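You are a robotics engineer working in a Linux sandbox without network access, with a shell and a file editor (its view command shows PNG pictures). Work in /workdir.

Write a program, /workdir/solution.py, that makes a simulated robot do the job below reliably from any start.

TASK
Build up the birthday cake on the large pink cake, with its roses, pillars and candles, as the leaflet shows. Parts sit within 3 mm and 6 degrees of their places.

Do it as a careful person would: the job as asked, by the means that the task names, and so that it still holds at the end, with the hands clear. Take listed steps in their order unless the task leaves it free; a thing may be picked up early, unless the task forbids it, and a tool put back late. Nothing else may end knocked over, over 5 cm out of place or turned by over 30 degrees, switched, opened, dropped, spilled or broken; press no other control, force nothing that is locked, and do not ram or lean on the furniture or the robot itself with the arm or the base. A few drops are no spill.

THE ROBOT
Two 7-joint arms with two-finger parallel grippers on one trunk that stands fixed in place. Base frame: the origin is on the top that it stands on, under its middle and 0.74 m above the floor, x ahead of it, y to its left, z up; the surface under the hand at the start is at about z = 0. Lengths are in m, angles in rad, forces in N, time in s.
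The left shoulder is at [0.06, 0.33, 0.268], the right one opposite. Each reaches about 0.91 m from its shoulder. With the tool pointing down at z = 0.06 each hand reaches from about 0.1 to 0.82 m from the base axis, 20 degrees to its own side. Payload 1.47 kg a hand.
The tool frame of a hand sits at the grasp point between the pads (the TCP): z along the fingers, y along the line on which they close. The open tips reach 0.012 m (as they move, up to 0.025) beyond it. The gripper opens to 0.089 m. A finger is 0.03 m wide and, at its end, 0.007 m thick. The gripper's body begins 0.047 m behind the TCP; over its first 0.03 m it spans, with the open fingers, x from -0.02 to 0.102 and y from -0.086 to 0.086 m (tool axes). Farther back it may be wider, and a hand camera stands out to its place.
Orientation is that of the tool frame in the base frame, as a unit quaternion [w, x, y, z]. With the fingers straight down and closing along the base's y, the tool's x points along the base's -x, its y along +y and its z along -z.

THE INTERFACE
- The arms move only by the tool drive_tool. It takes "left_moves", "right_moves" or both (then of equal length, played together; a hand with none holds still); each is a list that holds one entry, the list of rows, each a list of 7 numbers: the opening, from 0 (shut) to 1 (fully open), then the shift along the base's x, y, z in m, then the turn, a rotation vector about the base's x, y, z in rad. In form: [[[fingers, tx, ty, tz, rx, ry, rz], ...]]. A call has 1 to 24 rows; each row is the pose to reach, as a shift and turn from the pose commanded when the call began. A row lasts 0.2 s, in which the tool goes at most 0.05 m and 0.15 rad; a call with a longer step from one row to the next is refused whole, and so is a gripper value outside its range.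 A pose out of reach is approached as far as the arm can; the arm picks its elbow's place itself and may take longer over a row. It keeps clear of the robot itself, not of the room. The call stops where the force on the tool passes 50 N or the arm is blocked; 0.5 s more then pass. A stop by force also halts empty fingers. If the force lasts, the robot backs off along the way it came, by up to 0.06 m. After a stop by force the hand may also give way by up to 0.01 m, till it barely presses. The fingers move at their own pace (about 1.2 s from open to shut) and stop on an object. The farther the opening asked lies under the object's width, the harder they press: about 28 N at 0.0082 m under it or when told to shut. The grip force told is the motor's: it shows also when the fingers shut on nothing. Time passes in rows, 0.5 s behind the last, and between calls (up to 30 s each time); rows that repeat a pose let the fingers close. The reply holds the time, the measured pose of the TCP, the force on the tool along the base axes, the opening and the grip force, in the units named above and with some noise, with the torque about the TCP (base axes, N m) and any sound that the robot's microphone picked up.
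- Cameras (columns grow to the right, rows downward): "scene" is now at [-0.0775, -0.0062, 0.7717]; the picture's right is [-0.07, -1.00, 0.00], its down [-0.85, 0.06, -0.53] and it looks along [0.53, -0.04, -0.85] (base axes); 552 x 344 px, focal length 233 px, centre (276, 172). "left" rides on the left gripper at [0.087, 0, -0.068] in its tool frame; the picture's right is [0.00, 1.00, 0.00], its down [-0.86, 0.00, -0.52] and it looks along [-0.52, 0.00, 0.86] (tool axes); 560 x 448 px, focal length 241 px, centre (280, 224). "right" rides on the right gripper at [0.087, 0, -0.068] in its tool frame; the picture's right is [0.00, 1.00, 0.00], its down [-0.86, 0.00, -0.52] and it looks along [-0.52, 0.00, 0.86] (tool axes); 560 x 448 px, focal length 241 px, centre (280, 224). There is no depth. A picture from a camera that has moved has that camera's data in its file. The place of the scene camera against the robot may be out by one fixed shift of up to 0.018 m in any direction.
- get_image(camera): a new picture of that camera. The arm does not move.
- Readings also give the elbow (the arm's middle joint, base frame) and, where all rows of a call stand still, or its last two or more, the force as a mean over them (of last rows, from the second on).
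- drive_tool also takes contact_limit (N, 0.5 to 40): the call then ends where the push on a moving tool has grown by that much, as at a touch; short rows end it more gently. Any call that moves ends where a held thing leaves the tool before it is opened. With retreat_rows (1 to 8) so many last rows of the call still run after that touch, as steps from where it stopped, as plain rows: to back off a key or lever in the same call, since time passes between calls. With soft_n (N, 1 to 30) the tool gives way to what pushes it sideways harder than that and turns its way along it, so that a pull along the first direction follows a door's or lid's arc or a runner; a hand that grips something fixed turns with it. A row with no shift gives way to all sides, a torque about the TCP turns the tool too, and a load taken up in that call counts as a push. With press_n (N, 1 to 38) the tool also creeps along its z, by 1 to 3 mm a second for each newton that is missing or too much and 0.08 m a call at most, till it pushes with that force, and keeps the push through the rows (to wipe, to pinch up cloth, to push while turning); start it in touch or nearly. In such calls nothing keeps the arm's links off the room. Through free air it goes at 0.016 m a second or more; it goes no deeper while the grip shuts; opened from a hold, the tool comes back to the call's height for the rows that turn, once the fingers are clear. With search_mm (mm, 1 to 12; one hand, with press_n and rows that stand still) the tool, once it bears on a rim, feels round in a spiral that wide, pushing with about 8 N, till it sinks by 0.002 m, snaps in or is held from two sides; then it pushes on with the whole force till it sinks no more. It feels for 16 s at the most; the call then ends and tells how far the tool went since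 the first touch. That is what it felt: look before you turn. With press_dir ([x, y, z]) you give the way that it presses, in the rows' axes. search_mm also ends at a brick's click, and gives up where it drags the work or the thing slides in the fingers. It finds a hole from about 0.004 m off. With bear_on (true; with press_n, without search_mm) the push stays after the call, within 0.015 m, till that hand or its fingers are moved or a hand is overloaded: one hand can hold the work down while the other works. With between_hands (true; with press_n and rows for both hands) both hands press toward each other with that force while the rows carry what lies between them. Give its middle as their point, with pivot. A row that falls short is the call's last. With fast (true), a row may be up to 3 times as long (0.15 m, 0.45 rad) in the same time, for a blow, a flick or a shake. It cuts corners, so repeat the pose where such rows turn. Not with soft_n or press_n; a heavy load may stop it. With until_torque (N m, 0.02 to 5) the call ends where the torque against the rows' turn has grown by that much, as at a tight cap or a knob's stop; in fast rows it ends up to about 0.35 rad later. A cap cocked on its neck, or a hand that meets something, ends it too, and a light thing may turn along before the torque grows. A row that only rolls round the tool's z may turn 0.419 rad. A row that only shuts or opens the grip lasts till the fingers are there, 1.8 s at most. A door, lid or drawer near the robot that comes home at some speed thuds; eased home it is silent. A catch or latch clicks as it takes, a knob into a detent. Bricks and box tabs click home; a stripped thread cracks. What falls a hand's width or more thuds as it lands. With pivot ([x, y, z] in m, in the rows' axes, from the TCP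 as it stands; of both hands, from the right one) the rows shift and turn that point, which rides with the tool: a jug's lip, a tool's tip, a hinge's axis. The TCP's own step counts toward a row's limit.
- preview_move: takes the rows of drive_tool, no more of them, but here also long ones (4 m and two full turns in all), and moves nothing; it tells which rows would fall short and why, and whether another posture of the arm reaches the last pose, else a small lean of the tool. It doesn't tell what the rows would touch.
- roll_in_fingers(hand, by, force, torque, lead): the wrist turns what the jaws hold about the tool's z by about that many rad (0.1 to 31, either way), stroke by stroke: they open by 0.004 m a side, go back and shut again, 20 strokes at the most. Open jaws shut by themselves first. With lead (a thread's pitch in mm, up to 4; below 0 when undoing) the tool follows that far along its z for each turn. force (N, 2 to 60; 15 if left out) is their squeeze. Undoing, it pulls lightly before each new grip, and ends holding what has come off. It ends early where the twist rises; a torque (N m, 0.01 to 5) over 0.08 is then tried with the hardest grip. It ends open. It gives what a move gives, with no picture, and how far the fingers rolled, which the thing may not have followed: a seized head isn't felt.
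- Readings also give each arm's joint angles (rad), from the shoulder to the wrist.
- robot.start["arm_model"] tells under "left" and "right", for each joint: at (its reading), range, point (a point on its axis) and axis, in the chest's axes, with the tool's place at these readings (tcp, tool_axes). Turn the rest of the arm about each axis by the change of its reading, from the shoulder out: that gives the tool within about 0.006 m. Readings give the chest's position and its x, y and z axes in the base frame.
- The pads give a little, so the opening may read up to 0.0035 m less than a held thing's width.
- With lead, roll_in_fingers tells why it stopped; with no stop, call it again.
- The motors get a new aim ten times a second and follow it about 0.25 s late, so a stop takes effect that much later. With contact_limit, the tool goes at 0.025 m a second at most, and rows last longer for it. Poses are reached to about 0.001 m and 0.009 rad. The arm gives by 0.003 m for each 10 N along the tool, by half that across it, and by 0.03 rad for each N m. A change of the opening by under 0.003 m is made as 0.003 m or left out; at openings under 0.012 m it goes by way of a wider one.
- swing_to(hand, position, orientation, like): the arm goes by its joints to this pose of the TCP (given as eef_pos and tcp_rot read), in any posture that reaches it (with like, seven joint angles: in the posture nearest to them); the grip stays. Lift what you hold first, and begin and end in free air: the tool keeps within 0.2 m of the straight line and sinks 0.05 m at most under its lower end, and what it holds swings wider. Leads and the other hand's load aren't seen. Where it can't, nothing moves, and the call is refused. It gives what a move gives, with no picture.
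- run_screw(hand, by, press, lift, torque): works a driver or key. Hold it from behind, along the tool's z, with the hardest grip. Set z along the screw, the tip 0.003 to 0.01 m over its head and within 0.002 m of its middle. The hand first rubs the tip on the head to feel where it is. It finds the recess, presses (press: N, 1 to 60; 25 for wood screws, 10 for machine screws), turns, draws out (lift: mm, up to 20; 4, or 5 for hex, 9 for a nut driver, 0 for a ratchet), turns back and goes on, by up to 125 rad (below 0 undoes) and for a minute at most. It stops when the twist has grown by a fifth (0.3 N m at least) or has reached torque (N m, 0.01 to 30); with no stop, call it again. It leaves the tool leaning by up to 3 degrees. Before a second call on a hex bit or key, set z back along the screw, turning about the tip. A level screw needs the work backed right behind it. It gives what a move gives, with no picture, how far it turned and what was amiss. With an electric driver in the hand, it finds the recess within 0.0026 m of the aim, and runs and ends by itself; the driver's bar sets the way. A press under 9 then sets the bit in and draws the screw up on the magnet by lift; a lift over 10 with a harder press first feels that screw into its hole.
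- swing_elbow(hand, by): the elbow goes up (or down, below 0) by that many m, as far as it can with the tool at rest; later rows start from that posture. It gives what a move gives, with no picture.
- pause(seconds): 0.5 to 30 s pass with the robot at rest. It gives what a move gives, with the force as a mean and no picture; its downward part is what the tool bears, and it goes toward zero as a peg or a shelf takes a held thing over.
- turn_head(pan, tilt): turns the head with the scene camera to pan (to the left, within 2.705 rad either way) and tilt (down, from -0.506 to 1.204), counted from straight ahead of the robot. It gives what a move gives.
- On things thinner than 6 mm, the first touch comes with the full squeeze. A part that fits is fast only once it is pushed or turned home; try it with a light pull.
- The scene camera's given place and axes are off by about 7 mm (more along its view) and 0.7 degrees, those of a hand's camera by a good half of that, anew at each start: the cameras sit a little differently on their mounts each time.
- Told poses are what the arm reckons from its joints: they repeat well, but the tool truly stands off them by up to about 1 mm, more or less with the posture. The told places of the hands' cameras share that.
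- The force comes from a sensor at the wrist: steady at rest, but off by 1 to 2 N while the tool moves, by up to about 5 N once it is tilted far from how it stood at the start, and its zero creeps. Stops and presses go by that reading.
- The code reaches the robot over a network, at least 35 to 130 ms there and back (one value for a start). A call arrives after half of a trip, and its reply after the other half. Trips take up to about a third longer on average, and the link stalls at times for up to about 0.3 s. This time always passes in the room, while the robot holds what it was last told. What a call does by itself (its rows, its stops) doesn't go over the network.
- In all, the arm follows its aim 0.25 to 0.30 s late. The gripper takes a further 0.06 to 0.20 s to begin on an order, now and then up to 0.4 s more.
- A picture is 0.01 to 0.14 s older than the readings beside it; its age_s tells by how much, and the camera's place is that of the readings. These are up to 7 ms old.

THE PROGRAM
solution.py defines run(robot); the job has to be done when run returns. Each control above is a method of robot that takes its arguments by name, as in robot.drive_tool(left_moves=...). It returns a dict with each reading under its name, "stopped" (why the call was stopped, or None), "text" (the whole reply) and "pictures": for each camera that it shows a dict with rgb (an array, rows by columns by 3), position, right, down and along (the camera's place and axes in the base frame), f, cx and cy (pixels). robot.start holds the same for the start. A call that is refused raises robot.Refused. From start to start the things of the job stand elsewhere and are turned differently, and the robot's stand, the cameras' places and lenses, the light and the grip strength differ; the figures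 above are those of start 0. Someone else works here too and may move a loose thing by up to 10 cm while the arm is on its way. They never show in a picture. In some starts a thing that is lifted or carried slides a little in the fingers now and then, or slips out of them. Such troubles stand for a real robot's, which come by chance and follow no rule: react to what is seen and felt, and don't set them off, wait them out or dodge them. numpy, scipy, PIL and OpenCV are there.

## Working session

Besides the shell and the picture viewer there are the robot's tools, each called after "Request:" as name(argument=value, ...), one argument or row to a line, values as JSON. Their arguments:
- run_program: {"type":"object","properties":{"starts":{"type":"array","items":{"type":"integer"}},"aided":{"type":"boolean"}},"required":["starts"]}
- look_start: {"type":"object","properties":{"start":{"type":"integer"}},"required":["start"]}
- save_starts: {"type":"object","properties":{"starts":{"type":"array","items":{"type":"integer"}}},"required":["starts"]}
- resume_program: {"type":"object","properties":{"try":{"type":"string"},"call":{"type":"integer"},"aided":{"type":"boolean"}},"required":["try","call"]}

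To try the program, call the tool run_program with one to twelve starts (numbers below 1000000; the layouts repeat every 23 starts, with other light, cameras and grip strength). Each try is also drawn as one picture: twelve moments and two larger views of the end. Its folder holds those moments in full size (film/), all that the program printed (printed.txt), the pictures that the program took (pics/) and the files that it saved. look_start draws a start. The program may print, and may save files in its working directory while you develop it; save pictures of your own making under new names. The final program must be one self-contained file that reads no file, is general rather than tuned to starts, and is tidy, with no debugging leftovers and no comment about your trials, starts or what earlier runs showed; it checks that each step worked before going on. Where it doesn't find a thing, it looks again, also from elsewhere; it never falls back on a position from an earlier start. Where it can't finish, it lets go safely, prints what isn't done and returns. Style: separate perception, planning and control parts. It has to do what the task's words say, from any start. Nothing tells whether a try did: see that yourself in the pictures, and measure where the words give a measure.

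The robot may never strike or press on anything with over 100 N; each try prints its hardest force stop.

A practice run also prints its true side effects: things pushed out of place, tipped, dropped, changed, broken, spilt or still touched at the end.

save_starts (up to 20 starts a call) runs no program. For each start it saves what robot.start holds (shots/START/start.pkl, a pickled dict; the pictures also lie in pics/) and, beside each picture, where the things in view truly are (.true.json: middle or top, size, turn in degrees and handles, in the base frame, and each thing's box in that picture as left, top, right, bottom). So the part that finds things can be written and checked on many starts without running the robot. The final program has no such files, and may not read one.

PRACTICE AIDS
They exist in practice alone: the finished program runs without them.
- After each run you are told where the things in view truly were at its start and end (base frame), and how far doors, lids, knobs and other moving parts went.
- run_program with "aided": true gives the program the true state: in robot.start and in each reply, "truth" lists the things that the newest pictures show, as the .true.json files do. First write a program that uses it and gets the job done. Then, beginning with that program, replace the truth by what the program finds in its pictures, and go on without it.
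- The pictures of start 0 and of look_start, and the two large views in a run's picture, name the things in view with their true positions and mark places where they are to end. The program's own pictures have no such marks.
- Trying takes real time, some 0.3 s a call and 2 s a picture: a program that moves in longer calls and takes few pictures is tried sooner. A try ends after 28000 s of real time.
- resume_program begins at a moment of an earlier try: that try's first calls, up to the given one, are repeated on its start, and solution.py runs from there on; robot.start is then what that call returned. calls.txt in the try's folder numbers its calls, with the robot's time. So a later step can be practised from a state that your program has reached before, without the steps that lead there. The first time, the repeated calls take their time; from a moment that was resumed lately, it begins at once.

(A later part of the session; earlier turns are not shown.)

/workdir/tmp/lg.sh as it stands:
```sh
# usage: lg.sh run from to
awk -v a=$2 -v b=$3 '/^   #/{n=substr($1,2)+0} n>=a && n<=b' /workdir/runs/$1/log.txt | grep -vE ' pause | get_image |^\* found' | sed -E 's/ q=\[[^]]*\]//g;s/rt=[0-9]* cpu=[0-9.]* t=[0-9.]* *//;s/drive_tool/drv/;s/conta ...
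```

Request:
run_program(
  starts=[2,5,8,9,19,18,10,12,15,16,17,4],
  aided=true,
)

```text
start 2: the program ran to its end; ended at 1709 s after 1067 calls; force stops 0; side effects: none; picture: runs/020_start2/film.png
truly, at the start (base frame, m): large pink cake middle [0.462, 0.155, 0.049], turned 0.0 degrees; spiked cake pillar middle [0.672, -0.207, 0.013], turned 110.0 degrees; spiked cake pillar middle [0.375, -0.003, 0.021], turned 103.0 degrees; spiked cake pillar middle [0.424, -0.15, 0.021], turned 175.0 degrees; spiked cake pillar middle [0.323, -0.065, 0.011], turned -179.0 degrees; red sugar rose middle [0.528, -0.149, 0.029], turned 17.0 degrees; yellow sugar rose middle [0.611, -0.272, 0.029], turned -80.0 degrees; red sugar rose middle [0.583, -0.167, 0.025], turned -175.0 degrees; yellow sugar rose middle [0.48, -0.148, 0.029], turned -40.0 degrees; red sugar rose middle [0.619, -0.008, 0.029], turned -45.0 degrees; yellow sugar rose middle [0.494, -0.201, 0.029], turned 118.0 degrees; separator plate middle [0.51, -0.041, 0.03], turned 88.0 degrees; small white cake middle [0.468, 0.441, 0.066], turned 88.0 degrees; gold candle holder middle [0.653, 0.299, 0.027], turned 177.0 degrees; blue twist candle middle [0.64, 0.359, 0.039], turned 88.0 degrees; gold candle holder middle [0.627, 0.252, 0.027], turned -130.0 degrees
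truly, at the end (base frame, m): large pink cake middle [0.462, 0.155, 0.049], turned 0.0 degrees; spiked cake pillar middle [0.49, 0.126, 0.101], turned 132.0 degrees; spiked cake pillar middle [0.49, 0.183, 0.101], turned -82.0 degrees; spiked cake pillar middle [0.433, 0.183, 0.101], turned 7.0 degrees; red sugar rose middle [0.537, 0.155, 0.086], turned -62.0 degrees; red sugar rose middle [0.424, 0.22, 0.086], turned 79.0 degrees; yellow sugar rose middle [0.499, 0.219, 0.086], turned -9.0 degrees; red sugar rose middle [0.424, 0.09, 0.086], turned -72.0 degrees; yellow sugar rose middle [0.387, 0.155, 0.086], turned -171.0 degrees; small white cake middle [0.46, 0.155, 0.17], turned 89.0 degrees; gold candle holder middle [0.438, 0.134, 0.196], turned -129.0 degrees; blue twist candle middle [0.438, 0.133, 0.228], turned 49.0 degrees; gold candle holder middle [0.481, 0.175, 0.196], turned -161.0 degrees; blue twist candle middle [0.44, 0.176, 0.228], turned 63.0 degrees; gold candle holder middle [0.44, 0.176, 0.196], turned -24.0 degrees; blue twist candle middle [0.482, 0.133, 0.229], turned -72.0 degrees
[]

start 5: the program ran to its end; ended at 1440 s after 926 calls; force stops 0; side effects: none; picture: runs/020_start5/film.png
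truly, at the start (base frame, m): large pink cake middle [0.466, -0.041, 0.049], turned 135.0 degrees; spiked cake pillar middle [0.653, -0.27, 0.022], turned -107.0 degrees; spiked cake pillar middle [0.692, -0.072, 0.021], turned 37.0 degrees; spiked cake pillar middle [0.596, -0.256, 0.022], turned -54.0 degrees; spiked cake pillar middle [0.475, -0.296, 0.011], turned -147.0 degrees; red sugar rose middle [0.726, -0.339, 0.029], turned 93.0 degrees; yellow sugar rose middle [0.787, -0.143, 0.019], turned 7.0 degrees; red sugar rose middle [0.676, -0.14, 0.021], turned 82.0 degrees; yellow sugar rose middle [0.655, -0.43, 0.029], turned 159.0 degrees; red sugar rose middle [0.691, -0.375, 0.029], turned 88.0 degrees; yellow sugar rose middle [0.738, -0.288, 0.029], turned -49.0 degrees; separator plate middle [0.6, -0.176, 0.03], turned 135.0 degrees; small white cake middle [0.218, 0.122, 0.066], turned 135.0 degrees; gold candle holder middle [0.4, 0.155, 0.027], turned 156.0 degrees; blue twist candle middle [0.395, 0.192, 0.039], turned 135.0 degrees; gold candle holder middle [0.269, -0.035, 0.027], turned 51.0 degrees
truly, at the end (base frame, m): large pink cake middle [0.466, -0.041, 0.049], turned 135.0 degrees; spiked cake pillar middle [0.466, -0.08, 0.101], turned 112.0 degrees; spiked cake pillar middle [0.506, -0.041, 0.101], turned -112.0 degrees; spiked cake pillar middle [0.426, -0.04, 0.101], turned -65.0 degrees; spiked cake pillar middle [0.466, 0.0, 0.101], turned -88.0 degrees; red sugar rose middle [0.413, 0.012, 0.086], turned 88.0 degrees; red sugar rose middle [0.538, -0.022, 0.086], turned 67.0 degrees; yellow sugar rose middle [0.485, 0.032, 0.086], turned 162.0 degrees; red sugar rose middle [0.446, -0.113, 0.086], turned 160.0 degrees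; yellow sugar rose middle [0.393, -0.061, 0.086], turned -106.0 degrees; small white cake middle [0.466, -0.039, 0.17], turned 135.0 degrees; gold candle holder middle [0.496, -0.039, 0.196], turned -176.0 degrees; blue twist candle middle [0.496, -0.04, 0.229], turned 68.0 degrees; gold candle holder middle [0.465, -0.009, 0.196], turned 169.0 degrees; blue twist candle middle [0.435, -0.039, 0.229], turned 158.0 degrees; gold candle holder middle [0.465, -0.069, 0.196], turned -129.0 degrees
[]

start 8: the program ran to its end; ended at 1304 s after 890 calls; force stops 0; side effects: none; picture: runs/020_start8/film.png
truly, at the start (base frame, m): large pink cake middle [0.463, -0.032, 0.049], turned 135.0 degrees; spiked cake pillar middle [0.611, -0.394, 0.019], turned -96.0 degrees; spiked cake pillar middle [0.695, -0.33, 0.021], turned 139.0 degrees; spiked cake pillar middle [0.76, -0.457, 0.011], turned 132.0 degrees; spiked cake pillar middle [0.49, -0.204, 0.021], turned -112.0 degrees; red sugar rose middle [0.865, -0.23, 0.019], turned 158.0 degrees; yellow sugar rose middle [0.651, -0.302, 0.029], turned -22.0 degrees; red sugar rose middle [0.73, -0.188, 0.024], turned -74.0 degrees; yellow sugar rose middle [0.701, -0.05, 0.019], turned 97.0 degrees; red sugar rose middle [0.703, -0.266, 0.029], turned -13.0 degrees; yellow sugar rose middle [0.662, -0.227, 0.029], turned 166.0 degrees; separator plate middle [0.598, -0.166, 0.03], turned 135.0 degrees; small white cake middle [0.216, 0.131, 0.066], turned 135.0 degrees; gold candle holder middle [0.337, 0.089, 0.027], turned -152.0 degrees; blue twist candle middle [0.392, 0.202, 0.039], turned 135.0 degrees; gold candle holder middle [0.486, 0.156, 0.027], turned 160.0 degrees
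truly, at the end (base frame, m): large pink cake middle [0.463, -0.032, 0.049], turned 135.0 degrees; spiked cake pillar middle [0.423, -0.032, 0.101], turned -140.0 degrees; spiked cake pillar middle [0.503, -0.032, 0.101], turned -158.0 degrees; spiked cake pillar middle [0.463, 0.008, 0.101], turned -23.0 degrees; spiked cake pillar middle [0.463, -0.072, 0.101], turned -127.0 degrees; red sugar rose middle [0.41, 0.021, 0.086], turned -91.0 degrees; yellow sugar rose middle [0.39, -0.051, 0.086], turned -91.0 degrees; red sugar rose middle [0.535, -0.012, 0.086], turned 5.0 degrees; red sugar rose middle [0.444, -0.104, 0.086], turned -61.0 degrees; yellow sugar rose middle [0.483, 0.041, 0.086], turned -139.0 degrees; small white cake middle [0.462, -0.034, 0.17], turned 139.0 degrees; gold candle holder middle [0.491, -0.032, 0.196], turned -125.0 degrees; blue twist candle middle [0.491, -0.031, 0.229], turned 25.0 degrees; gold candle holder middle [0.461, -0.004, 0.196], turned -174.0 degrees; blue twist candle middle [0.462, -0.004, 0.229], turned 87.0 degrees; gold candle holder middle [0.464, -0.064, 0.196], turned -128.0 degrees
[]

start 9: the program ran to its end; ended at 1307 s after 887 calls; force stops 0; side effects: none; picture: runs/020_start9/film.png
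truly, at the start (base frame, m): large pink cake middle [0.463, -0.032, 0.049], turned 135.0 degrees; spiked cake pillar middle [0.64, -0.078, 0.022], turned 151.0 degrees; spiked cake pillar middle [0.567, -0.204, 0.022], turned -58.0 degrees; spiked cake pillar middle [0.711, -0.161, 0.021], turned -133.0 degrees; spiked cake pillar middle [0.751, -0.207, 0.021], turned 54.0 degrees; red sugar rose middle [0.856, -0.215, 0.029], turned 148.0 degrees; yellow sugar rose middle [0.568, 0.09, 0.019], turned -74.0 degrees; red sugar rose middle [0.627, -0.239, 0.029], turned 180.0 degrees; yellow sugar rose middle [0.764, -0.261, 0.031], turned 135.0 degrees; red sugar rose middle [0.815, -0.256, 0.029], turned -105.0 degrees; yellow sugar rose middle [0.394, -0.172, 0.029], turned -69.0 degrees; separator plate middle [0.727, -0.377, 0.025], turned -74.0 degrees; small white cake middle [0.216, 0.131, 0.066], turned 135.0 degrees; gold candle holder middle [0.315, 0.077, 0.027], turned 45.0 degrees; blue twist candle middle [0.392, 0.202, 0.039], turned 135.0 degrees; gold candle holder middle [0.301, 0.003, 0.027], turned -74.0 degrees
truly, at the end (base frame, m): large pink cake middle [0.463, -0.032, 0.049], turned 135.0 degrees; spiked cake pillar middle [0.463, 0.009, 0.101], turned -81.0 degrees; spiked cake pillar middle [0.463, -0.071, 0.101], turned -140.0 degrees; spiked cake pillar middle [0.503, -0.031, 0.101], turned -153.0 degrees; red sugar rose middle [0.41, 0.022, 0.086], turned -118.0 degrees; yellow sugar rose middle [0.482, 0.041, 0.086], turned -106.0 degrees; red sugar rose middle [0.535, -0.012, 0.086], turned 162.0 degrees; yellow sugar rose middle [0.517, -0.085, 0.086], turned 176.0 degrees; red sugar rose middle [0.444, -0.104, 0.086],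 turned 33.0 degrees; yellow sugar rose middle [0.391, -0.051, 0.086], turned -150.0 degrees; small white cake middle [0.462, -0.031, 0.17], turned 137.0 degrees; gold candle holder middle [0.492, -0.031, 0.196], turned -155.0 degrees; blue twist candle middle [0.493, -0.031, 0.229], turned 99.0 degrees; gold candle holder middle [0.432, -0.032, 0.196], turned -76.0 degrees; blue twist candle middle [0.432, -0.032, 0.229], turned -171.0 degrees; gold candle holder middle [0.461, -0.002, 0.196], turned -69.0 degrees
[]

start 19: the program ran to its end; ended at 1429 s after 971 calls; force stops 0; side effects: none; picture: runs/020_start19/film.png
truly, at the start (base frame, m): large pink cake middle [0.497, 0.161, 0.049], turned 88.0 degrees; spiked cake pillar middle [0.469, -0.227, 0.022], turned 110.0 degrees; spiked cake pillar middle [0.408, -0.285, 0.011], turned 104.0 degrees; spiked cake pillar middle [0.43, -0.153, 0.021], turned -63.0 degrees; spiked cake pillar middle [0.493, -0.157, 0.021], turned -170.0 degrees; red sugar rose middle [0.286, -0.171, 0.011], turned 93.0 degrees; yellow sugar rose middle [0.513, -0.207, 0.028], turned -137.0 degrees; red sugar rose middle [0.656, 0.156, 0.019], turned -120.0 degrees; yellow sugar rose middle [0.613, -0.073, 0.029], turned 174.0 degrees; red sugar rose middle [0.403, 0.002, 0.029], turned 113.0 degrees; yellow sugar rose middle [0.622, -0.181, 0.029], turned -63.0 degrees; separator plate middle [0.491, -0.029, 0.03], turned 88.0 degrees; small white cake middle [0.448, 0.452, 0.066], turned 88.0 degrees; gold candle holder middle [0.459, 0.339, 0.027], turned -143.0 degrees; blue twist candle middle [0.62, 0.371, 0.039], turned 88.0 degrees; gold candle holder middle [0.664, 0.423, 0.017], turned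 51.0 degrees
truly, at the end (base frame, m): large pink cake middle [0.497, 0.16, 0.049], turned 88.0 degrees; spiked cake pillar middle [0.524, 0.131, 0.101], turned 143.0 degrees; spiked cake pillar middle [0.526, 0.187, 0.101], turned 8.0 degrees; spiked cake pillar middle [0.469, 0.189, 0.101], turned 121.0 degrees; red sugar rose middle [0.561, 0.121, 0.086], turned -16.0 degrees; red sugar rose middle [0.5, 0.235, 0.086], turned 112.0 degrees; yellow sugar rose middle [0.434, 0.2, 0.086], turned -45.0 degrees; yellow sugar rose middle [0.564, 0.195, 0.086], turned -42.0 degrees; small white cake middle [0.498, 0.159, 0.17], turned 90.0 degrees; gold candle holder middle [0.519, 0.137, 0.196], turned -136.0 degrees; blue twist candle middle [0.476, 0.179, 0.229], turned 81.0 degrees; gold candle holder middle [0.519, 0.18, 0.196], turned 103.0 degrees; blue twist candle middle [0.519, 0.137, 0.229], turned -71.0 degrees; gold candle holder middle [0.476, 0.18, 0.196], turned 115.0 degrees; blue twist candle middle [0.519, 0.181, 0.229], turned 50.0 degrees; gold candle holder middle [0.477, 0.137, 0.196], turned 133.0 degrees
[]

start 18: the program ran to its end; ended at 1191 s after 743 calls; force stops 0; side effects: none; picture: runs/020_start18/film.png
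truly, at the start (base frame, m): large pink cake middle [0.5, 0.041, 0.049], turned 43.0 degrees; spiked cake pillar middle [0.707, -0.363, 0.021], turned -169.0 degrees; spiked cake pillar middle [0.575, -0.339, 0.021], turned -120.0 degrees; spiked cake pillar middle [0.729, -0.079, 0.019], turned 90.0 degrees; spiked cake pillar middle [0.691, -0.021, 0.014], turned -41.0 degrees; red sugar rose middle [0.744, -0.322, 0.029], turned -92.0 degrees; yellow sugar rose middle [0.643, -0.059, 0.029], turned -146.0 degrees; red sugar rose middle [0.689, -0.119, 0.029], turned 105.0 degrees; yellow sugar rose middle [0.632, -0.438, 0.01], turned 136.0 degrees; red sugar rose middle [0.458, -0.235, 0.029], turned 170.0 degrees; yellow sugar rose middle [0.852, -0.227, 0.029], turned 133.0 degrees; separator plate middle [0.598, -0.166, 0.03], turned 135.0 degrees; small white cake middle [0.216, 0.131, 0.066], turned 135.0 degrees; gold candle holder middle [0.391, 0.313, 0.017], turned 57.0 degrees; blue twist candle middle [0.392, 0.202, 0.039], turned 135.0 degrees; gold candle holder middle [0.244, -0.015, 0.027], turned 42.0 degrees
truly, at the end (base frame, m): large pink cake middle [0.5, 0.04, 0.049], turned 43.0 degrees; spiked cake pillar middle [0.46, 0.044, 0.102], turned -1.0 degrees; red sugar rose middle [0.429, 0.063, 0.086], turned 18.0 degrees; yellow sugar rose middle [0.483, 0.113, 0.086], turned 92.0 degrees; red sugar rose middle [0.517, -0.032, 0.086], turned -60.0 degrees; yellow sugar rose middle [0.445, -0.01, 0.086], turned -104.0 degrees; small white cake middle [0.496, 0.053, 0.175], turned 34.0 degrees; gold candle holder middle [0.391, 0.313, 0.017], turned 57.0 degrees; gold candle holder middle [0.244, -0.015, 0.027], turned 42.0 degrees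; gold candle holder middle [0.152, 0.211, 0.027], turned 79.0 degrees; blue twist candle middle [0.322, 0.272, 0.039], turned 135.0 degrees; gold candle holder middle [0.189, 0.25, 0.027], turned 79.0 degrees; blue twist candle middle [0.286, 0.308, 0.039], turned 135.0 degrees; slate grey cake board middle [0.463, -0.032, 0.023], turned 135.0 degrees; cake leaflet middle [0.492, -0.464, 0.133], turned 137.0 degrees
ution.py", line 2222, in search_cake
    return self.locate(self.small, 40 * MM)
           ~~~~~~~~~~~^^^^^^^^^^^^^^^^^^^^^
  File "solution.py", line 2782, in g
    r=f(*a,**k)
  File "solution.py", line 2216, in locate
    raise Lost(cake.shape, cake.top)
<run_path>.Lost: a small cake is missing

['small cake', 'holder', 'holder', 'holder', 'holder', 'candle', 'candle', 'candle', 'candle']

start 10: the program ran to its end; ended at 1487 s after 979 calls; force stops 0; side effects: none; picture: runs/020_start10/film.png
truly, at the start (base frame, m): large pink cake middle [0.487, -0.034, 0.049], turned 133.0 degrees; spiked cake pillar middle [0.707, -0.434, 0.014], turned 13.0 degrees; spiked cake pillar middle [0.605, -0.253, 0.021], turned -75.0 degrees; spiked cake pillar middle [0.703, -0.064, 0.02], turned 145.0 degrees; spiked cake pillar middle [0.408, -0.178, 0.036], turned -79.0 degrees; red sugar rose middle [0.689, -0.116, 0.029], turned -122.0 degrees; yellow sugar rose middle [0.518, -0.203, 0.029], turned 52.0 degrees; red sugar rose middle [0.737, -0.183, 0.024], turned 25.0 degrees; yellow sugar rose middle [0.67, -0.351, 0.029], turned -41.0 degrees; red sugar rose middle [0.734, -0.354, 0.029], turned -46.0 degrees; yellow sugar rose middle [0.739, -0.324, 0.029], turned 4.0 degrees; separator plate middle [0.617, -0.173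, 0.03], turned 133.0 degrees; small white cake middle [0.246, 0.138, 0.066], turned 133.0 degrees; gold candle holder middle [0.26, -0.12, 0.008], turned 134.0 degrees; blue twist candle middle [0.426, 0.202, 0.039], turned 133.0 degrees; gold candle holder middle [0.442, 0.18, 0.027], turned 38.0 degrees
truly, at the end (base frame, m): large pink cake middle [0.488, -0.034, 0.049], turned 133.0 degrees; spiked cake pillar middle [0.489, 0.007, 0.101], turned 67.0 degrees; spiked cake pillar middle [0.448, -0.032, 0.101], turned 6.0 degrees; spiked cake pillar middle [0.527, -0.035, 0.101], turned 32.0 degrees; spiked cake pillar middle [0.486, -0.073, 0.101], turned -163.0 degrees; red sugar rose middle [0.561, -0.017, 0.086], turned 86.0 degrees; yellow sugar rose middle [0.509, 0.038, 0.086], turned 100.0 degrees; red sugar rose middle [0.465, -0.105, 0.086], turned -121.0 degrees; yellow sugar rose middle [0.415, -0.05, 0.086], turned 21.0 degrees; red sugar rose middle [0.437, 0.022, 0.086], turned -86.0 degrees; yellow sugar rose middle [0.538, -0.089, 0.086], turned 47.0 degrees; small white cake middle [0.488, -0.034, 0.17], turned 130.0 degrees; gold candle holder middle [0.518, -0.036, 0.196], turned 141.0 degrees; blue twist candle middle [0.491, -0.003, 0.229], turned -150.0 degrees; gold candle holder middle [0.491, -0.004, 0.196], turned -50.0 degrees; blue twist candle middle [0.486, -0.063, 0.229], turned 60.0 degrees
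[]

start 12: the program ran to its end; ended at 1428 s after 912 calls; force stops 0; side effects: none; picture: runs/020_start12/film.png
truly, at the start (base frame, m): large pink cake middle [0.451, -0.032, 0.049], turned 135.0 degrees; spiked cake pillar middle [0.559, -0.409, 0.011], turned -131.0 degrees; spiked cake pillar middle [0.692, -0.116, 0.021], turned -31.0 degrees; spiked cake pillar middle [0.634, -0.292, 0.027], turned 140.0 degrees; spiked cake pillar middle [0.665, -0.291, 0.021], turned -157.0 degrees; red sugar rose middle [0.471, -0.23, 0.029], turned -146.0 degrees; yellow sugar rose middle [0.617, -0.262, 0.029], turned 129.0 degrees; red sugar rose middle [0.784, -0.148, 0.016], turned -14.0 degrees; yellow sugar rose middle [0.659, -0.42, 0.016], turned -141.0 degrees; red sugar rose middle [0.69, -0.245, 0.029], turned 126.0 degrees; yellow sugar rose middle [0.555, 0.061, 0.029], turned -43.0 degrees; separator plate middle [0.586, -0.166, 0.03], turned 135.0 degrees; small white cake middle [0.203, 0.131, 0.066], turned 135.0 degrees; gold candle holder middle [0.232, 0.009, 0.027], turned 96.0 degrees; blue twist candle middle [0.38, 0.201, 0.039], turned 135.0 degrees; gold candle holder middle [0.341, 0.071, 0.027], turned -147.0 degrees
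truly, at the end (base frame, m): large pink cake middle [0.451, -0.032, 0.049], turned 135.0 degrees; spiked cake pillar middle [0.559, -0.409, 0.011], turned -131.0 degrees; spiked cake pillar middle [0.452, 0.008, 0.101], turned -68.0 degrees; spiked cake pillar middle [0.452, -0.071, 0.101], turned -158.0 degrees; spiked cake pillar middle [0.491, -0.032, 0.101], turned -142.0 degrees; red sugar rose middle [0.432, -0.105, 0.086], turned -22.0 degrees; yellow sugar rose middle [0.379, -0.052, 0.086], turned -146.0 degrees; red sugar rose middle [0.524, -0.013, 0.086], turned -88.0 degrees; yellow sugar rose middle [0.504, -0.085, 0.086], turned -161.0 degrees; red sugar rose middle [0.398, 0.021, 0.086], turned 44.0 degrees; yellow sugar rose middle [0.471, 0.04, 0.086], turned -32.0 degrees; separator plate middle [0.586, -0.166, 0.03], turned 135.0 degrees; small white cake middle [0.203, 0.131, 0.066], turned 135.0 degrees; gold candle holder middle [0.232, 0.009, 0.027], turned 96.0 degrees; blue twist candle middle [0.38, 0.201, 0.039], turned 135.0 degrees; gold candle holder middle [0.341, 0.071, 0.027], turned -147.0 degrees
400, in sight
    shown &= np.array([solid.hit(camera[:3, 3], ray) for camera, ray in zip(cameras, rays)]) > distance
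             ^^^^^^^^^^^^^^^^^^^^^^^^^^^^^^^^^^^^^^^^^^^^^^^^^^^^^^^^^^^^^^^^^^^^^^^^^^^^^^^^^^^^^^^^^^
ValueError: operands could not be broadcast together with shapes (0,) (0,95) 

['pillar', 'plate', 'small cake', 'holder', 'holder', 'holder', 'holder', 'candle', 'candle', 'candle', 'candle']

start 15: the program ran to its end; ended at 1246 s after 828 calls; force stops 0; side effects: none; picture: runs/020_start15/film.png
truly, at the start (base frame, m): large pink cake middle [0.463, -0.032, 0.049], turned 135.0 degrees; spiked cake pillar middle [0.469, -0.232, 0.021], turned 173.0 degrees; spiked cake pillar middle [0.714, -0.383, 0.036], turned -41.0 degrees; spiked cake pillar middle [0.385, -0.179, 0.036], turned -140.0 degrees; spiked cake pillar middle [0.508, -0.343, 0.011], turned 27.0 degrees; red sugar rose middle [0.683, -0.418, 0.019], turned 98.0 degrees; yellow sugar rose middle [0.76, -0.321, 0.029], turned -44.0 degrees; red sugar rose middle [0.825, -0.184, 0.029], turned -47.0 degrees; yellow sugar rose middle [0.663, -0.326, 0.029], turned -86.0 degrees; red sugar rose middle [0.675, -0.121, 0.029], turned 8.0 degrees; yellow sugar rose middle [0.668, -0.066, 0.029], turned -73.0 degrees; separator plate middle [0.598, -0.166, 0.03], turned 135.0 degrees; small white cake middle [0.216, 0.131, 0.066], turned 135.0 degrees; gold candle holder middle [0.414, 0.225, 0.027], turned 93.0 degrees; blue twist candle middle [0.392, 0.202, 0.039], turned 135.0 degrees; gold candle holder middle [0.588, 0.07, 0.017], turned -99.0 degrees
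truly, at the end (base frame, m): large pink cake middle [0.463, -0.032, 0.049], turned 135.0 degrees; spiked cake pillar middle [0.504, -0.032, 0.101], turned -65.0 degrees; spiked cake pillar middle [0.464, 0.008, 0.101], turned 11.0 degrees; red sugar rose middle [0.536, -0.012, 0.086], turned 153.0 degrees; yellow sugar rose middle [0.516, -0.084, 0.086], turned 13.0 degrees; red sugar rose middle [0.411, 0.021, 0.086], turned 24.0 degrees; yellow sugar rose middle [0.391, -0.051, 0.086], turned -4.0 degrees; red sugar rose middle [0.444, -0.104, 0.086], turned -19.0 degrees; yellow sugar rose middle [0.482, 0.041, 0.086], turned -16.0 degrees; small white cake middle [0.465, -0.032, 0.17], turned 134.0 degrees; gold candle holder middle [0.465, -0.062, 0.196], turned 83.0 degrees; blue twist candle middle [0.496, -0.033, 0.229], turned -172.0 degrees; blue twist candle middle [0.467, -0.002, 0.229], turned -32.0 degrees; gold candle holder middle [0.496, -0.033, 0.196], turned 88.0 degrees; blue twist candle middle [0.465, -0.063, 0.229], turned 44.0 degrees; gold candle holder middle [0.467, -0.002, 0.196], turned 78.0 degrees
[]

start 16: the program ran to its end; ended at 1402 s after 916 calls; force stops 0; side effects: none; picture: runs/020_start16/film.png
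truly, at the start (base frame, m): large pink cake middle [0.463, -0.032, 0.049], turned 135.0 degrees; spiked cake pillar middle [0.828, -0.269, 0.036], turned 31.0 degrees; spiked cake pillar middle [0.641, -0.263, 0.022], turned 140.0 degrees; spiked cake pillar middle [0.777, -0.31, 0.022], turned 136.0 degrees; spiked cake pillar middle [0.47, -0.337, 0.011], turned 60.0 degrees; red sugar rose middle [0.696, -0.089, 0.029], turned 29.0 degrees; yellow sugar rose middle [0.67, -0.331, 0.029], turned 26.0 degrees; red sugar rose middle [0.809, -0.159, 0.019], turned -51.0 degrees; yellow sugar rose middle [0.633, -0.42, 0.019], turned 164.0 degrees; red sugar rose middle [0.658, -0.109, 0.029], turned -50.0 degrees; yellow sugar rose middle [0.733, -0.185, 0.024], turned -40.0 degrees; separator plate middle [0.598, -0.166, 0.03], turned 135.0 degrees; small white cake middle [0.216, 0.131, 0.066], turned 135.0 degrees; gold candle holder middle [0.619, 0.01, 0.027], turned -157.0 degrees; blue twist candle middle [0.392, 0.202, 0.039], turned 135.0 degrees; gold candle holder middle [0.327, 0.03, 0.027], turned -98.0 degrees
truly, at the end (base frame, m): large pink cake middle [0.463, -0.032, 0.049], turned 135.0 degrees; spiked cake pillar middle [0.503, -0.032, 0.101], turned 142.0 degrees; spiked cake pillar middle [0.463, 0.008, 0.101], turned 125.0 degrees; red sugar rose middle [0.536, -0.012, 0.086], turned 86.0 degrees; yellow sugar rose middle [0.483, 0.041, 0.086], turned 83.0 degrees; red sugar rose middle [0.41, 0.021, 0.086], turned 12.0 degrees; yellow sugar rose middle [0.516, -0.085, 0.086], turned -142.0 degrees; red sugar rose middle [0.444, -0.104, 0.086], turned 5.0 degrees; yellow sugar rose middle [0.391, -0.051, 0.086], turned 95.0 degrees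; small white cake middle [0.462, -0.032, 0.17], turned 136.0 degrees; gold candle holder middle [0.491, -0.031, 0.196], turned 119.0 degrees; blue twist candle middle [0.492, -0.031, 0.229], turned -171.0 degrees; gold candle holder middle [0.461, -0.002, 0.196], turned -69.0 degrees; blue twist candle middle [0.461, -0.002, 0.229], turned 128.0 degrees; gold candle holder middle [0.463, -0.062, 0.196], turned -106.0 degrees; blue twist candle middle [0.431, -0.032, 0.229], turned -116.0 degrees
[]

start 17: the program ran to its end; ended at 1219 s after 845 calls; force stops 0; side effects: none; picture: runs/020_start17/film.png
truly, at the start (base frame, m): large pink cake middle [0.465, -0.033, 0.049], turned 136.0 degrees; spiked cake pillar middle [0.685, -0.356, 0.021], turned -1.0 degrees; spiked cake pillar middle [0.653, -0.301, 0.021], turned 58.0 degrees; spiked cake pillar middle [0.689, -0.258, 0.021], turned -136.0 degrees; spiked cake pillar middle [0.626, -0.267, 0.021], turned 88.0 degrees; red sugar rose middle [0.66, -0.409, 0.029], turned 71.0 degrees; yellow sugar rose middle [0.588, -0.34, 0.029], turned -159.0 degrees; red sugar rose middle [0.658, -0.004, 0.019], turned 109.0 degrees; yellow sugar rose middle [0.66, -0.073, 0.029], turned 53.0 degrees; red sugar rose middle [0.747, -0.313, 0.029], turned -111.0 degrees; yellow sugar rose middle [0.503, -0.218, 0.029], turned -70.0 degrees; separator plate middle [0.602, -0.165, 0.03], turned 136.0 degrees; small white cake middle [0.215, 0.125, 0.066], turned 136.0 degrees; gold candle holder middle [0.328, 0.093, 0.027], turned 61.0 degrees; blue twist candle middle [0.39, 0.199, 0.039], turned 136.0 degrees; gold candle holder middle [0.271, -0.066, 0.017], turned 92.0 degrees
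truly, at the end (base frame, m): large pink cake middle [0.465, -0.033, 0.049], turned 136.0 degrees; spiked cake pillar middle [0.504, -0.032, 0.101], turned -172.0 degrees; spiked cake pillar middle [0.465, -0.073, 0.101], turned -96.0 degrees; spiked cake pillar middle [0.464, 0.007, 0.101], turned 165.0 degrees; red sugar rose middle [0.411, 0.019, 0.086], turned -24.0 degrees; yellow sugar rose middle [0.519, -0.086, 0.086], turned 53.0 degrees; red sugar rose middle [0.536, -0.012, 0.086], turned -18.0 degrees; yellow sugar rose middle [0.393, -0.054, 0.086], turned 136.0 degrees; red sugar rose middle [0.447, -0.106, 0.086], turned -49.0 degrees; yellow sugar rose middle [0.483, 0.04, 0.086], turned 52.0 degrees; small white cake middle [0.463, -0.035, 0.17], turned 136.0 degrees; gold candle holder middle [0.433, -0.036, 0.196], turned 125.0 degrees; blue twist candle middle [0.492, -0.034, 0.229], turned -169.0 degrees; gold candle holder middle [0.462, -0.005, 0.196], turned -127.0 degrees; blue twist candle middle [0.433, -0.036, 0.229], turned -112.0 degrees; gold candle holder middle [0.463, -0.065, 0.196], turned -158.0 degrees
[]

start 4: the program ran to its end; ended at 1369 s after 945 calls; force stops 0; side effects: none; picture: runs/020_start4/film.png
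truly, at the start (base frame, m): large pink cake middle [0.425, 0.157, 0.049], turned -90.0 degrees; spiked cake pillar middle [0.33, -0.004, 0.011], turned 177.0 degrees; spiked cake pillar middle [0.445, -0.194, 0.021], turned -35.0 degrees; spiked cake pillar middle [0.368, -0.047, 0.046], turned 27.0 degrees; spiked cake pillar middle [0.607, -0.28, 0.036], turned 52.0 degrees; red sugar rose middle [0.604, 0.022, 0.029], turned -162.0 degrees; yellow sugar rose middle [0.488, -0.168, 0.029], turned -160.0 degrees; red sugar rose middle [0.443, -0.262, 0.029], turned -82.0 degrees; yellow sugar rose middle [0.591, -0.066, 0.021], turned -115.0 degrees; red sugar rose middle [0.557, -0.276, 0.019], turned 152.0 degrees; yellow sugar rose middle [0.646, 0.147, 0.029], turned 5.0 degrees; separator plate middle [0.505, -0.04, 0.03], turned 90.0 degrees; small white cake middle [0.445, 0.44, 0.066], turned 90.0 degrees; gold candle holder middle [0.646, 0.22, 0.027], turned 166.0 degrees; blue twist candle middle [0.62, 0.365, 0.039], turned 90.0 degrees; gold candle holder middle [0.573, 0.293, 0.027], turned 15.0 degrees
truly, at the end (base frame, m): large pink cake middle [0.425, 0.157, 0.049], turned -90.0 degrees; spiked cake pillar middle [0.453, 0.185, 0.101], turned 61.0 degrees; spiked cake pillar middle [0.396, 0.185, 0.101], turned 49.0 degrees; red sugar rose middle [0.359, 0.194, 0.086], turned 67.0 degrees; yellow sugar rose middle [0.49, 0.119, 0.086], turned -46.0 degrees; red sugar rose middle [0.426, 0.082, 0.086], turned -167.0 degrees; yellow sugar rose middle [0.425, 0.232, 0.086], turned 87.0 degrees; red sugar rose middle [0.49, 0.195, 0.086], turned 94.0 degrees; yellow sugar rose middle [0.36, 0.119, 0.086], turned -8.0 degrees; small white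 cake middle [0.425, 0.157, 0.17], turned 92.0 degrees; gold candle holder middle [0.446, 0.179, 0.196], turned -165.0 degrees; blue twist candle middle [0.403, 0.177, 0.229], turned 55.0 degrees; gold candle holder middle [0.404, 0.135, 0.196], turned 144.0 degrees; blue twist candle middle [0.446, 0.178, 0.229], turned 128.0 degrees; gold candle holder middle [0.447, 0.137, 0.196], turned 171.0 degrees; blue twist candle middle [0.405, 0.134, 0.229], turned 47.0 degrees
[]
```

```bash
cd /workdir; python3 tmp/sum.py 020 | sed -E 's/held\([0-9]{2,3}\.[0-9],[01]\/[01],0\.[0-9]+\)@[0-9]+ ?//g' | cut -c1-900; for r in runs/020_start*; do echo -n "$(grep '^\* feet' $r/log.txt | awk '{printf "%s ", $3}');"; done
```

```text
2: r y [Lost a red rose is missing]@143 lay@161 r y y lay@292 drag@292 touch3@296 [Lost a red rose is missing]@304 lay@320 drag@320 touch3@325 lay@333 drag@333 touch3@337 touch14@338 lay@345 drag@345 touch3@350 [Lost a red rose is missing]@358 lay@374 touch3@389 r R p p lay@514 touch3@528 refused@548 p lay@568 touch3@584 p R [Lost a plate is missing]@644 HARDSTOP@645 [Setback the left arm was stopped: stopped (lef]@645+ HARDSTOP@669 [Lost a plate is missing]@670 MOVED(separator)@699 MOVED(separator)@707 MOVED(separator)@720 PLATE MOVED(small)@765 SMALL@768 held(2.1,4/1,0.66)@793 h h h h R c c c c R R DONE@1066
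4: lay@61 refused@73 refused@73 y lay@157 y r r y r R refused@369 p lay@397 touch3@414 p p p R MOVED(separator)@554 MOVED(separator)@562 MOVED(separator)@574 PLATE MOVED(small)@618 SMALL@621 h h h lay@733 refused@744 touch3@749 h R c held(1.7,0/0,0.42)@849 c c c R R DONE@941
5: lay@61 refused@96 r r r y y [Lost a yellow rose is missing]@260 lay@275 touch3@290 y R refused@350 p lay@374 refused@409 p refused@448 p p R MOVED(separator)@527 MOVED(separator)@535 MOVED(separator)@547 PLATE touch5@588 MOVED(small)@593 SMALL@596 h h h lay@713 touch3@731 h R c c held(31.4,3/0,0.48)@866 c held(58.9,2/0,0.50)@901 c R R DONE@922
8: refused@72 refused@72 r r r y y y R lay@276 [Lost a pillar is missing]@280 p p p p R MOVED(separator)@455 MOVED(separator)@464 MOVED(separator)@480 PLATE touch14@503 MOVED(small)@525 SMALL@528 h h lay@615 h lay@670 touch3@690 held(37.0,5/0,0.75)@718 h R c c c c R R DONE@888
9: r r r y y y R p refused@320 refused@320 p p lay@385 drag@385 touch3@390 [Lost a pillar is missing]@398 lay@413 drag@413 touch3@418 lay@430 p R MOVED(separator)@505 MOVED(separator)@513 MOVED(separator)@525 PLATE MOVED(small)@570 SMALL@574 h held(37.4,5/0,0.75)@638 h h h R c c held(33.7,3/0,0.53)@828 c c R R DONE@885
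10: lay@63 [Lost a red rose is missing]@74 HARDSTOP@75 [Setback the right arm was stopped: stopped (ri]@75 r r y y held(2.9,1/0,0.43)@239 touch3@242 touch3@246 y [Lost a red rose is missing]@257 lay@303 r R held(1.6,11/10,0.58)@395 p p p lay@485 p R MOVED(separator)@564 MOVED(separator)@573 MOVED(separator)@585 PLATE MOVED(small)@634 SMALL@638 h h h lay@755 h R c c c c R R DONE@979
12: r held(1.8,1/5,0.63)@113 touch3@116 touch3@120 y touch3@159 r r y y R lay@286 touch4@319 [Setback the fingers met something on their way]@320 p [Lost a pillar is missing]@362 touch4@386 [Setback the fingers met something on their way]@387 touch4@401+ touch4@417 p p [Lost a pillar is missing]@478+++++++++ END@910 UNDONE@912
15: r r touch3@154 touch3@158 r y y y R p refused@328 p p p R MOVED(separator)@442 MOVED(separator)@450 MOVED(separator)@462 PLATE MOVED(small)@507 SMALL@510 h h held(2.0,0/1,0.59)@610 h held(2.7,7/2,0.66)@648 held(2.6,1/6,0.67)@654 h R c c c c R R DONE@827
16: r r r y y lay@233 drag@233 touch3@237 lay@245 drag@245 touch3@249 [Lost a yellow rose is missing]@257 lay@272 drag@272 touch3@276 [Lost a yellow rose is missing]@284 lay@299 y R refused@374 p lay@399 p refused@469 p p R MOVED(separator)@548 MOVED(separator)@556 MOVED(separator)@568 PLATE MOVED(small)@614 SMALL@618 held(2.4,4/1,0.74)@644 h h h h R c c c held(30.5,2/0,0.54)@892 c R R DONE@914
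17: y r r r y y R p touch3@336 touch5@337 touch3@341 p p touch3@415 p R MOVED(separator)@448 MOVED(separator)@457 MOVED(separator)@472 PLATE MOVED(small)@518 SMALL@521 h h [Lost a holder is missing]@606 h h R c c c c R R DONE@845
18: lay@62 y r r y y r R lay@302 p refused@382 p p lay@439 drag@439 touch3@443 touch14@444 [Lost a pillar is missing]@451 lay@467 refused@501 p R MOVED(separator)@544 MOVED(separator)@552 MOVED(separator)@564 PLATE touch5@627 touch5@629 touch5@635 touch5@637 touch5@639 touch5@645 touch5@647 touch5@649 touch5@658 [Setback the small cake did not get onto the sp]@660 MOVED(separator)@663 MOVED(small)@663 [Lost a small cake is missing]@673++++++++++ END@739 UNDONE@741
19: [Lost a red rose is missing]@66 lay@81 r r y lay@217 touch3@233 y r y R touch3@448 touch3@453 p refused@478 p p p R MOVED(separator)@593 MOVED(separator)@601 MOVED(separator)@613 PLATE MOVED(small)@658 SMALL@661 [Lost a holder is missing]@667 h h h h R held(223.5,2/0,0.42)@841 c c c c R R DONE@970
0.4 ;;0.27 ;0.39 ;0.42 ;0.35 ;0.31 ;0.32 ;0.27 ;0.27 ;0.3 ;0.32 ;
```

```bash
cd /workdir; grep -E '^   #(64[3-7]|66[7-9]|670) ' runs/020_start2/log.txt | grep -v 'pause\|get_image' | cut -c1-420; echo; grep -E '^   #(7[0-7]) ' runs/020_start10/log.txt | grep -v 'pause\|get_image'| cut -c1-420; bash tmp/lg.sh 020_start2 632 700 140 | grep -v '#'; grep -h 'hardest' runs/020_start*/log.txt | grep -o "hardest[^}]*" | sort | uniq -c
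```

```text
   #643 drive_tool rt=2295 cpu=0.0 t=1100.6  left n=2 d=[ 0.   0.2 29.7] p=[0.509, -0.0401, 0.1017] F=[-1.1, -0.4, -0.2] w=0.012 q=[0.67, 0.51, 0.02, 1.72, -0.01, 0.91, 0.55]
   #645 swing_to rt=2306 cpu=2.4 t=1104.8  left err=[  34.5 -194.9 -148.2] dq=0.59 p=[0.5091, -0.0401, 0.1018] F=[-0.9, -0.2, 0.2] w=0.0 q=[0.67, 0.51, 0.02, 1.72, -0.01, 0.91, 0.55] STOPPED stopped (left hand): the held thing left the tool; the commanded pose is now the measured one
   #646 swing_to rt=2316 cpu=2.0 t=1109.1  left err=[-0.   0.6  0.2] dq=0.06 p=[0.3988, 0.1366, 0.2477] F=[-0.8, -0.5, 0.2] w=0.0 q=[0.65, -0.35, 0.05, 2.38, -0.39, 1.06, 1.86]
   #667 drive_tool rt=2369 cpu=0.0 t=1135.5  right n=1 d=[0. 0. 0.] p=[0.5135, -0.0388, 0.0612] F=[0.09, -0.09, 0.3] w=0.0117 q=[0.6, 0.38, -0.02, 2.13, -0.05, 0.46, 0.23]
   #668 drive_tool rt=2372 cpu=0.0 t=1136.7 contact_limit=14.0 right n=3 d=[ 0.  0. 15.] p=[0.5129, -0.0384, 0.0767] F=[0.2, -0.1, 0.0] w=0.012 q=[0.6, 0.34, -0.02, 2.13, -0.05, 0.5, 0.23]
   #669 drive_tool rt=2374 cpu=0.0 t=1137.3  right n=2 d=[ 0.6 -0.1 29.8] p=[0.5133, -0.038, 0.0811] F=[0.2, 0.0, 0.3] w=0.0 q=[0.6, 0.33, -0.02, 2.13, -0.05, 0.51, 0.23] STOPPED stopped in row 1 (right hand): the held thing left the tool; the commanded pose is now the measured one

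   #70 drive_tool rt=545 cpu=0.0 t=137.7 contact_limit=4.0 right n=8 d=[  3.   16.3 -17.2] p=[0.733, -0.3613, 0.0591] F=[-0.26, 2.44, -0.68] w=0.0207 q=[-0.29, 1.02, 0.03, 1.11, 0.79, 1.25, 1.07]
   #71 drive_tool rt=547 cpu=0.0 t=139.2  right n=1 d=[0. 0. 0.] p=[0.733, -0.3615, 0.059] F=[-0.33, 2.63, -0.74] w=0.0056 q=[-0.3, 1.02, 0.03, 1.11, 0.79, 1.26, 1.07]
   #72 drive_tool rt=549 cpu=0.0 t=140.4 contact_limit=14.0 right n=3 d=[ 0.  0. 15.] p=[0.7327, -0.3611, 0.0736] F=[-0.6, 2.5, -0.8] w=0.0056 q=[-0.3, 1.0, 0.03, 1.11, 0.79, 1.27, 1.09]
   #73 drive_tool rt=552 cpu=0.0 t=141.7  right n=3 d=[-0.2 -0.2 30.8] p=[0.7324, -0.3612, 0.1041] F=[-0.2, 2.5, -0.9] w=0.0 q=[-0.3, 0.94, 0.02, 1.13, 0.78, 1.3, 1.12]
   #75 swing_to rt=556 cpu=0.3 t=143.8  right err=[  11.     9.9 -145. ] dq=1.65 p=[0.7326, -0.3612, 0.1045] F=[-0.2, 2.6, -0.8] w=0.0 q=[-0.3, 0.94, 0.02, 1.13, 0.78, 1.3, 1.12] STOPPED stopped (right hand): the held thing left the tool; the commanded pose is now the measured one
   #76 swing_to rt=560 cpu=0.2 t=146.1  right err=[ 0.  -1.3 -0.7] dq=0.05 p=[0.7045, -0.1034, 0.1462] F=[0.0, 2.5, 0.3] w=0.0 q=[0.12, 0.95, 0.05, 0.95, 0.59, 1.39, 1.52]
* check at [ 0.509 -0.041 0.029] err [-0.7 -0.1 -0.6] tilt 0/0 638
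!! TROUBLE Lost a plate is missing
!! TROUBLE Setback the left arm was stopped: stopped (left hand): the held thing left the tool; the commanded pose is now the measured one
== STATE 645 plate 1 t=1104.8 rt=2306
!! TROUBLE Lost a plate is missing
== STATE 654 plate 1 t=1117.6 rt=2335
* inspect plate at [ 0.509 -0.041 0.029] err [-0. -0.4 -0.8] tilt 0/0
* -> at [ 0.509 -0.041 0.029] err [-0.3 0.2 -0.5] tilt 0/0 [657, 660]
* plan plate r b-10 t10 w27 c-0.1 > r b-10 t10 w21 c-0.2
* check at [ 0.509 -0.04 0.029] err [-0.4 0.5 -0.7] tilt 0/0 664
!! TROUBLE Lost a plate is missing
== STATE 679 plate 1 t=1150.9 rt=2404
* inspect plate at [ 0.508 -0.041 0.03 ] err [-0.1 0.4 -0.4] tilt 0/0
* -> at [ 0.508 -0.041 0.029] err [-0.1 0.4 -0.6] tilt 0/0 [682, 685]
* plan plate l b10 t10 w27 c-0.2 > l b10 t10 w21 c-0.6
* check at [ 0.508 -0.04 0.029] err [ 0. 0.5 -0.6] tilt 0/0 689
* MOVED separator plate [ 0.51 -0.041 0.03 ] [0.481 0.081 0.29 ] 0 None
```

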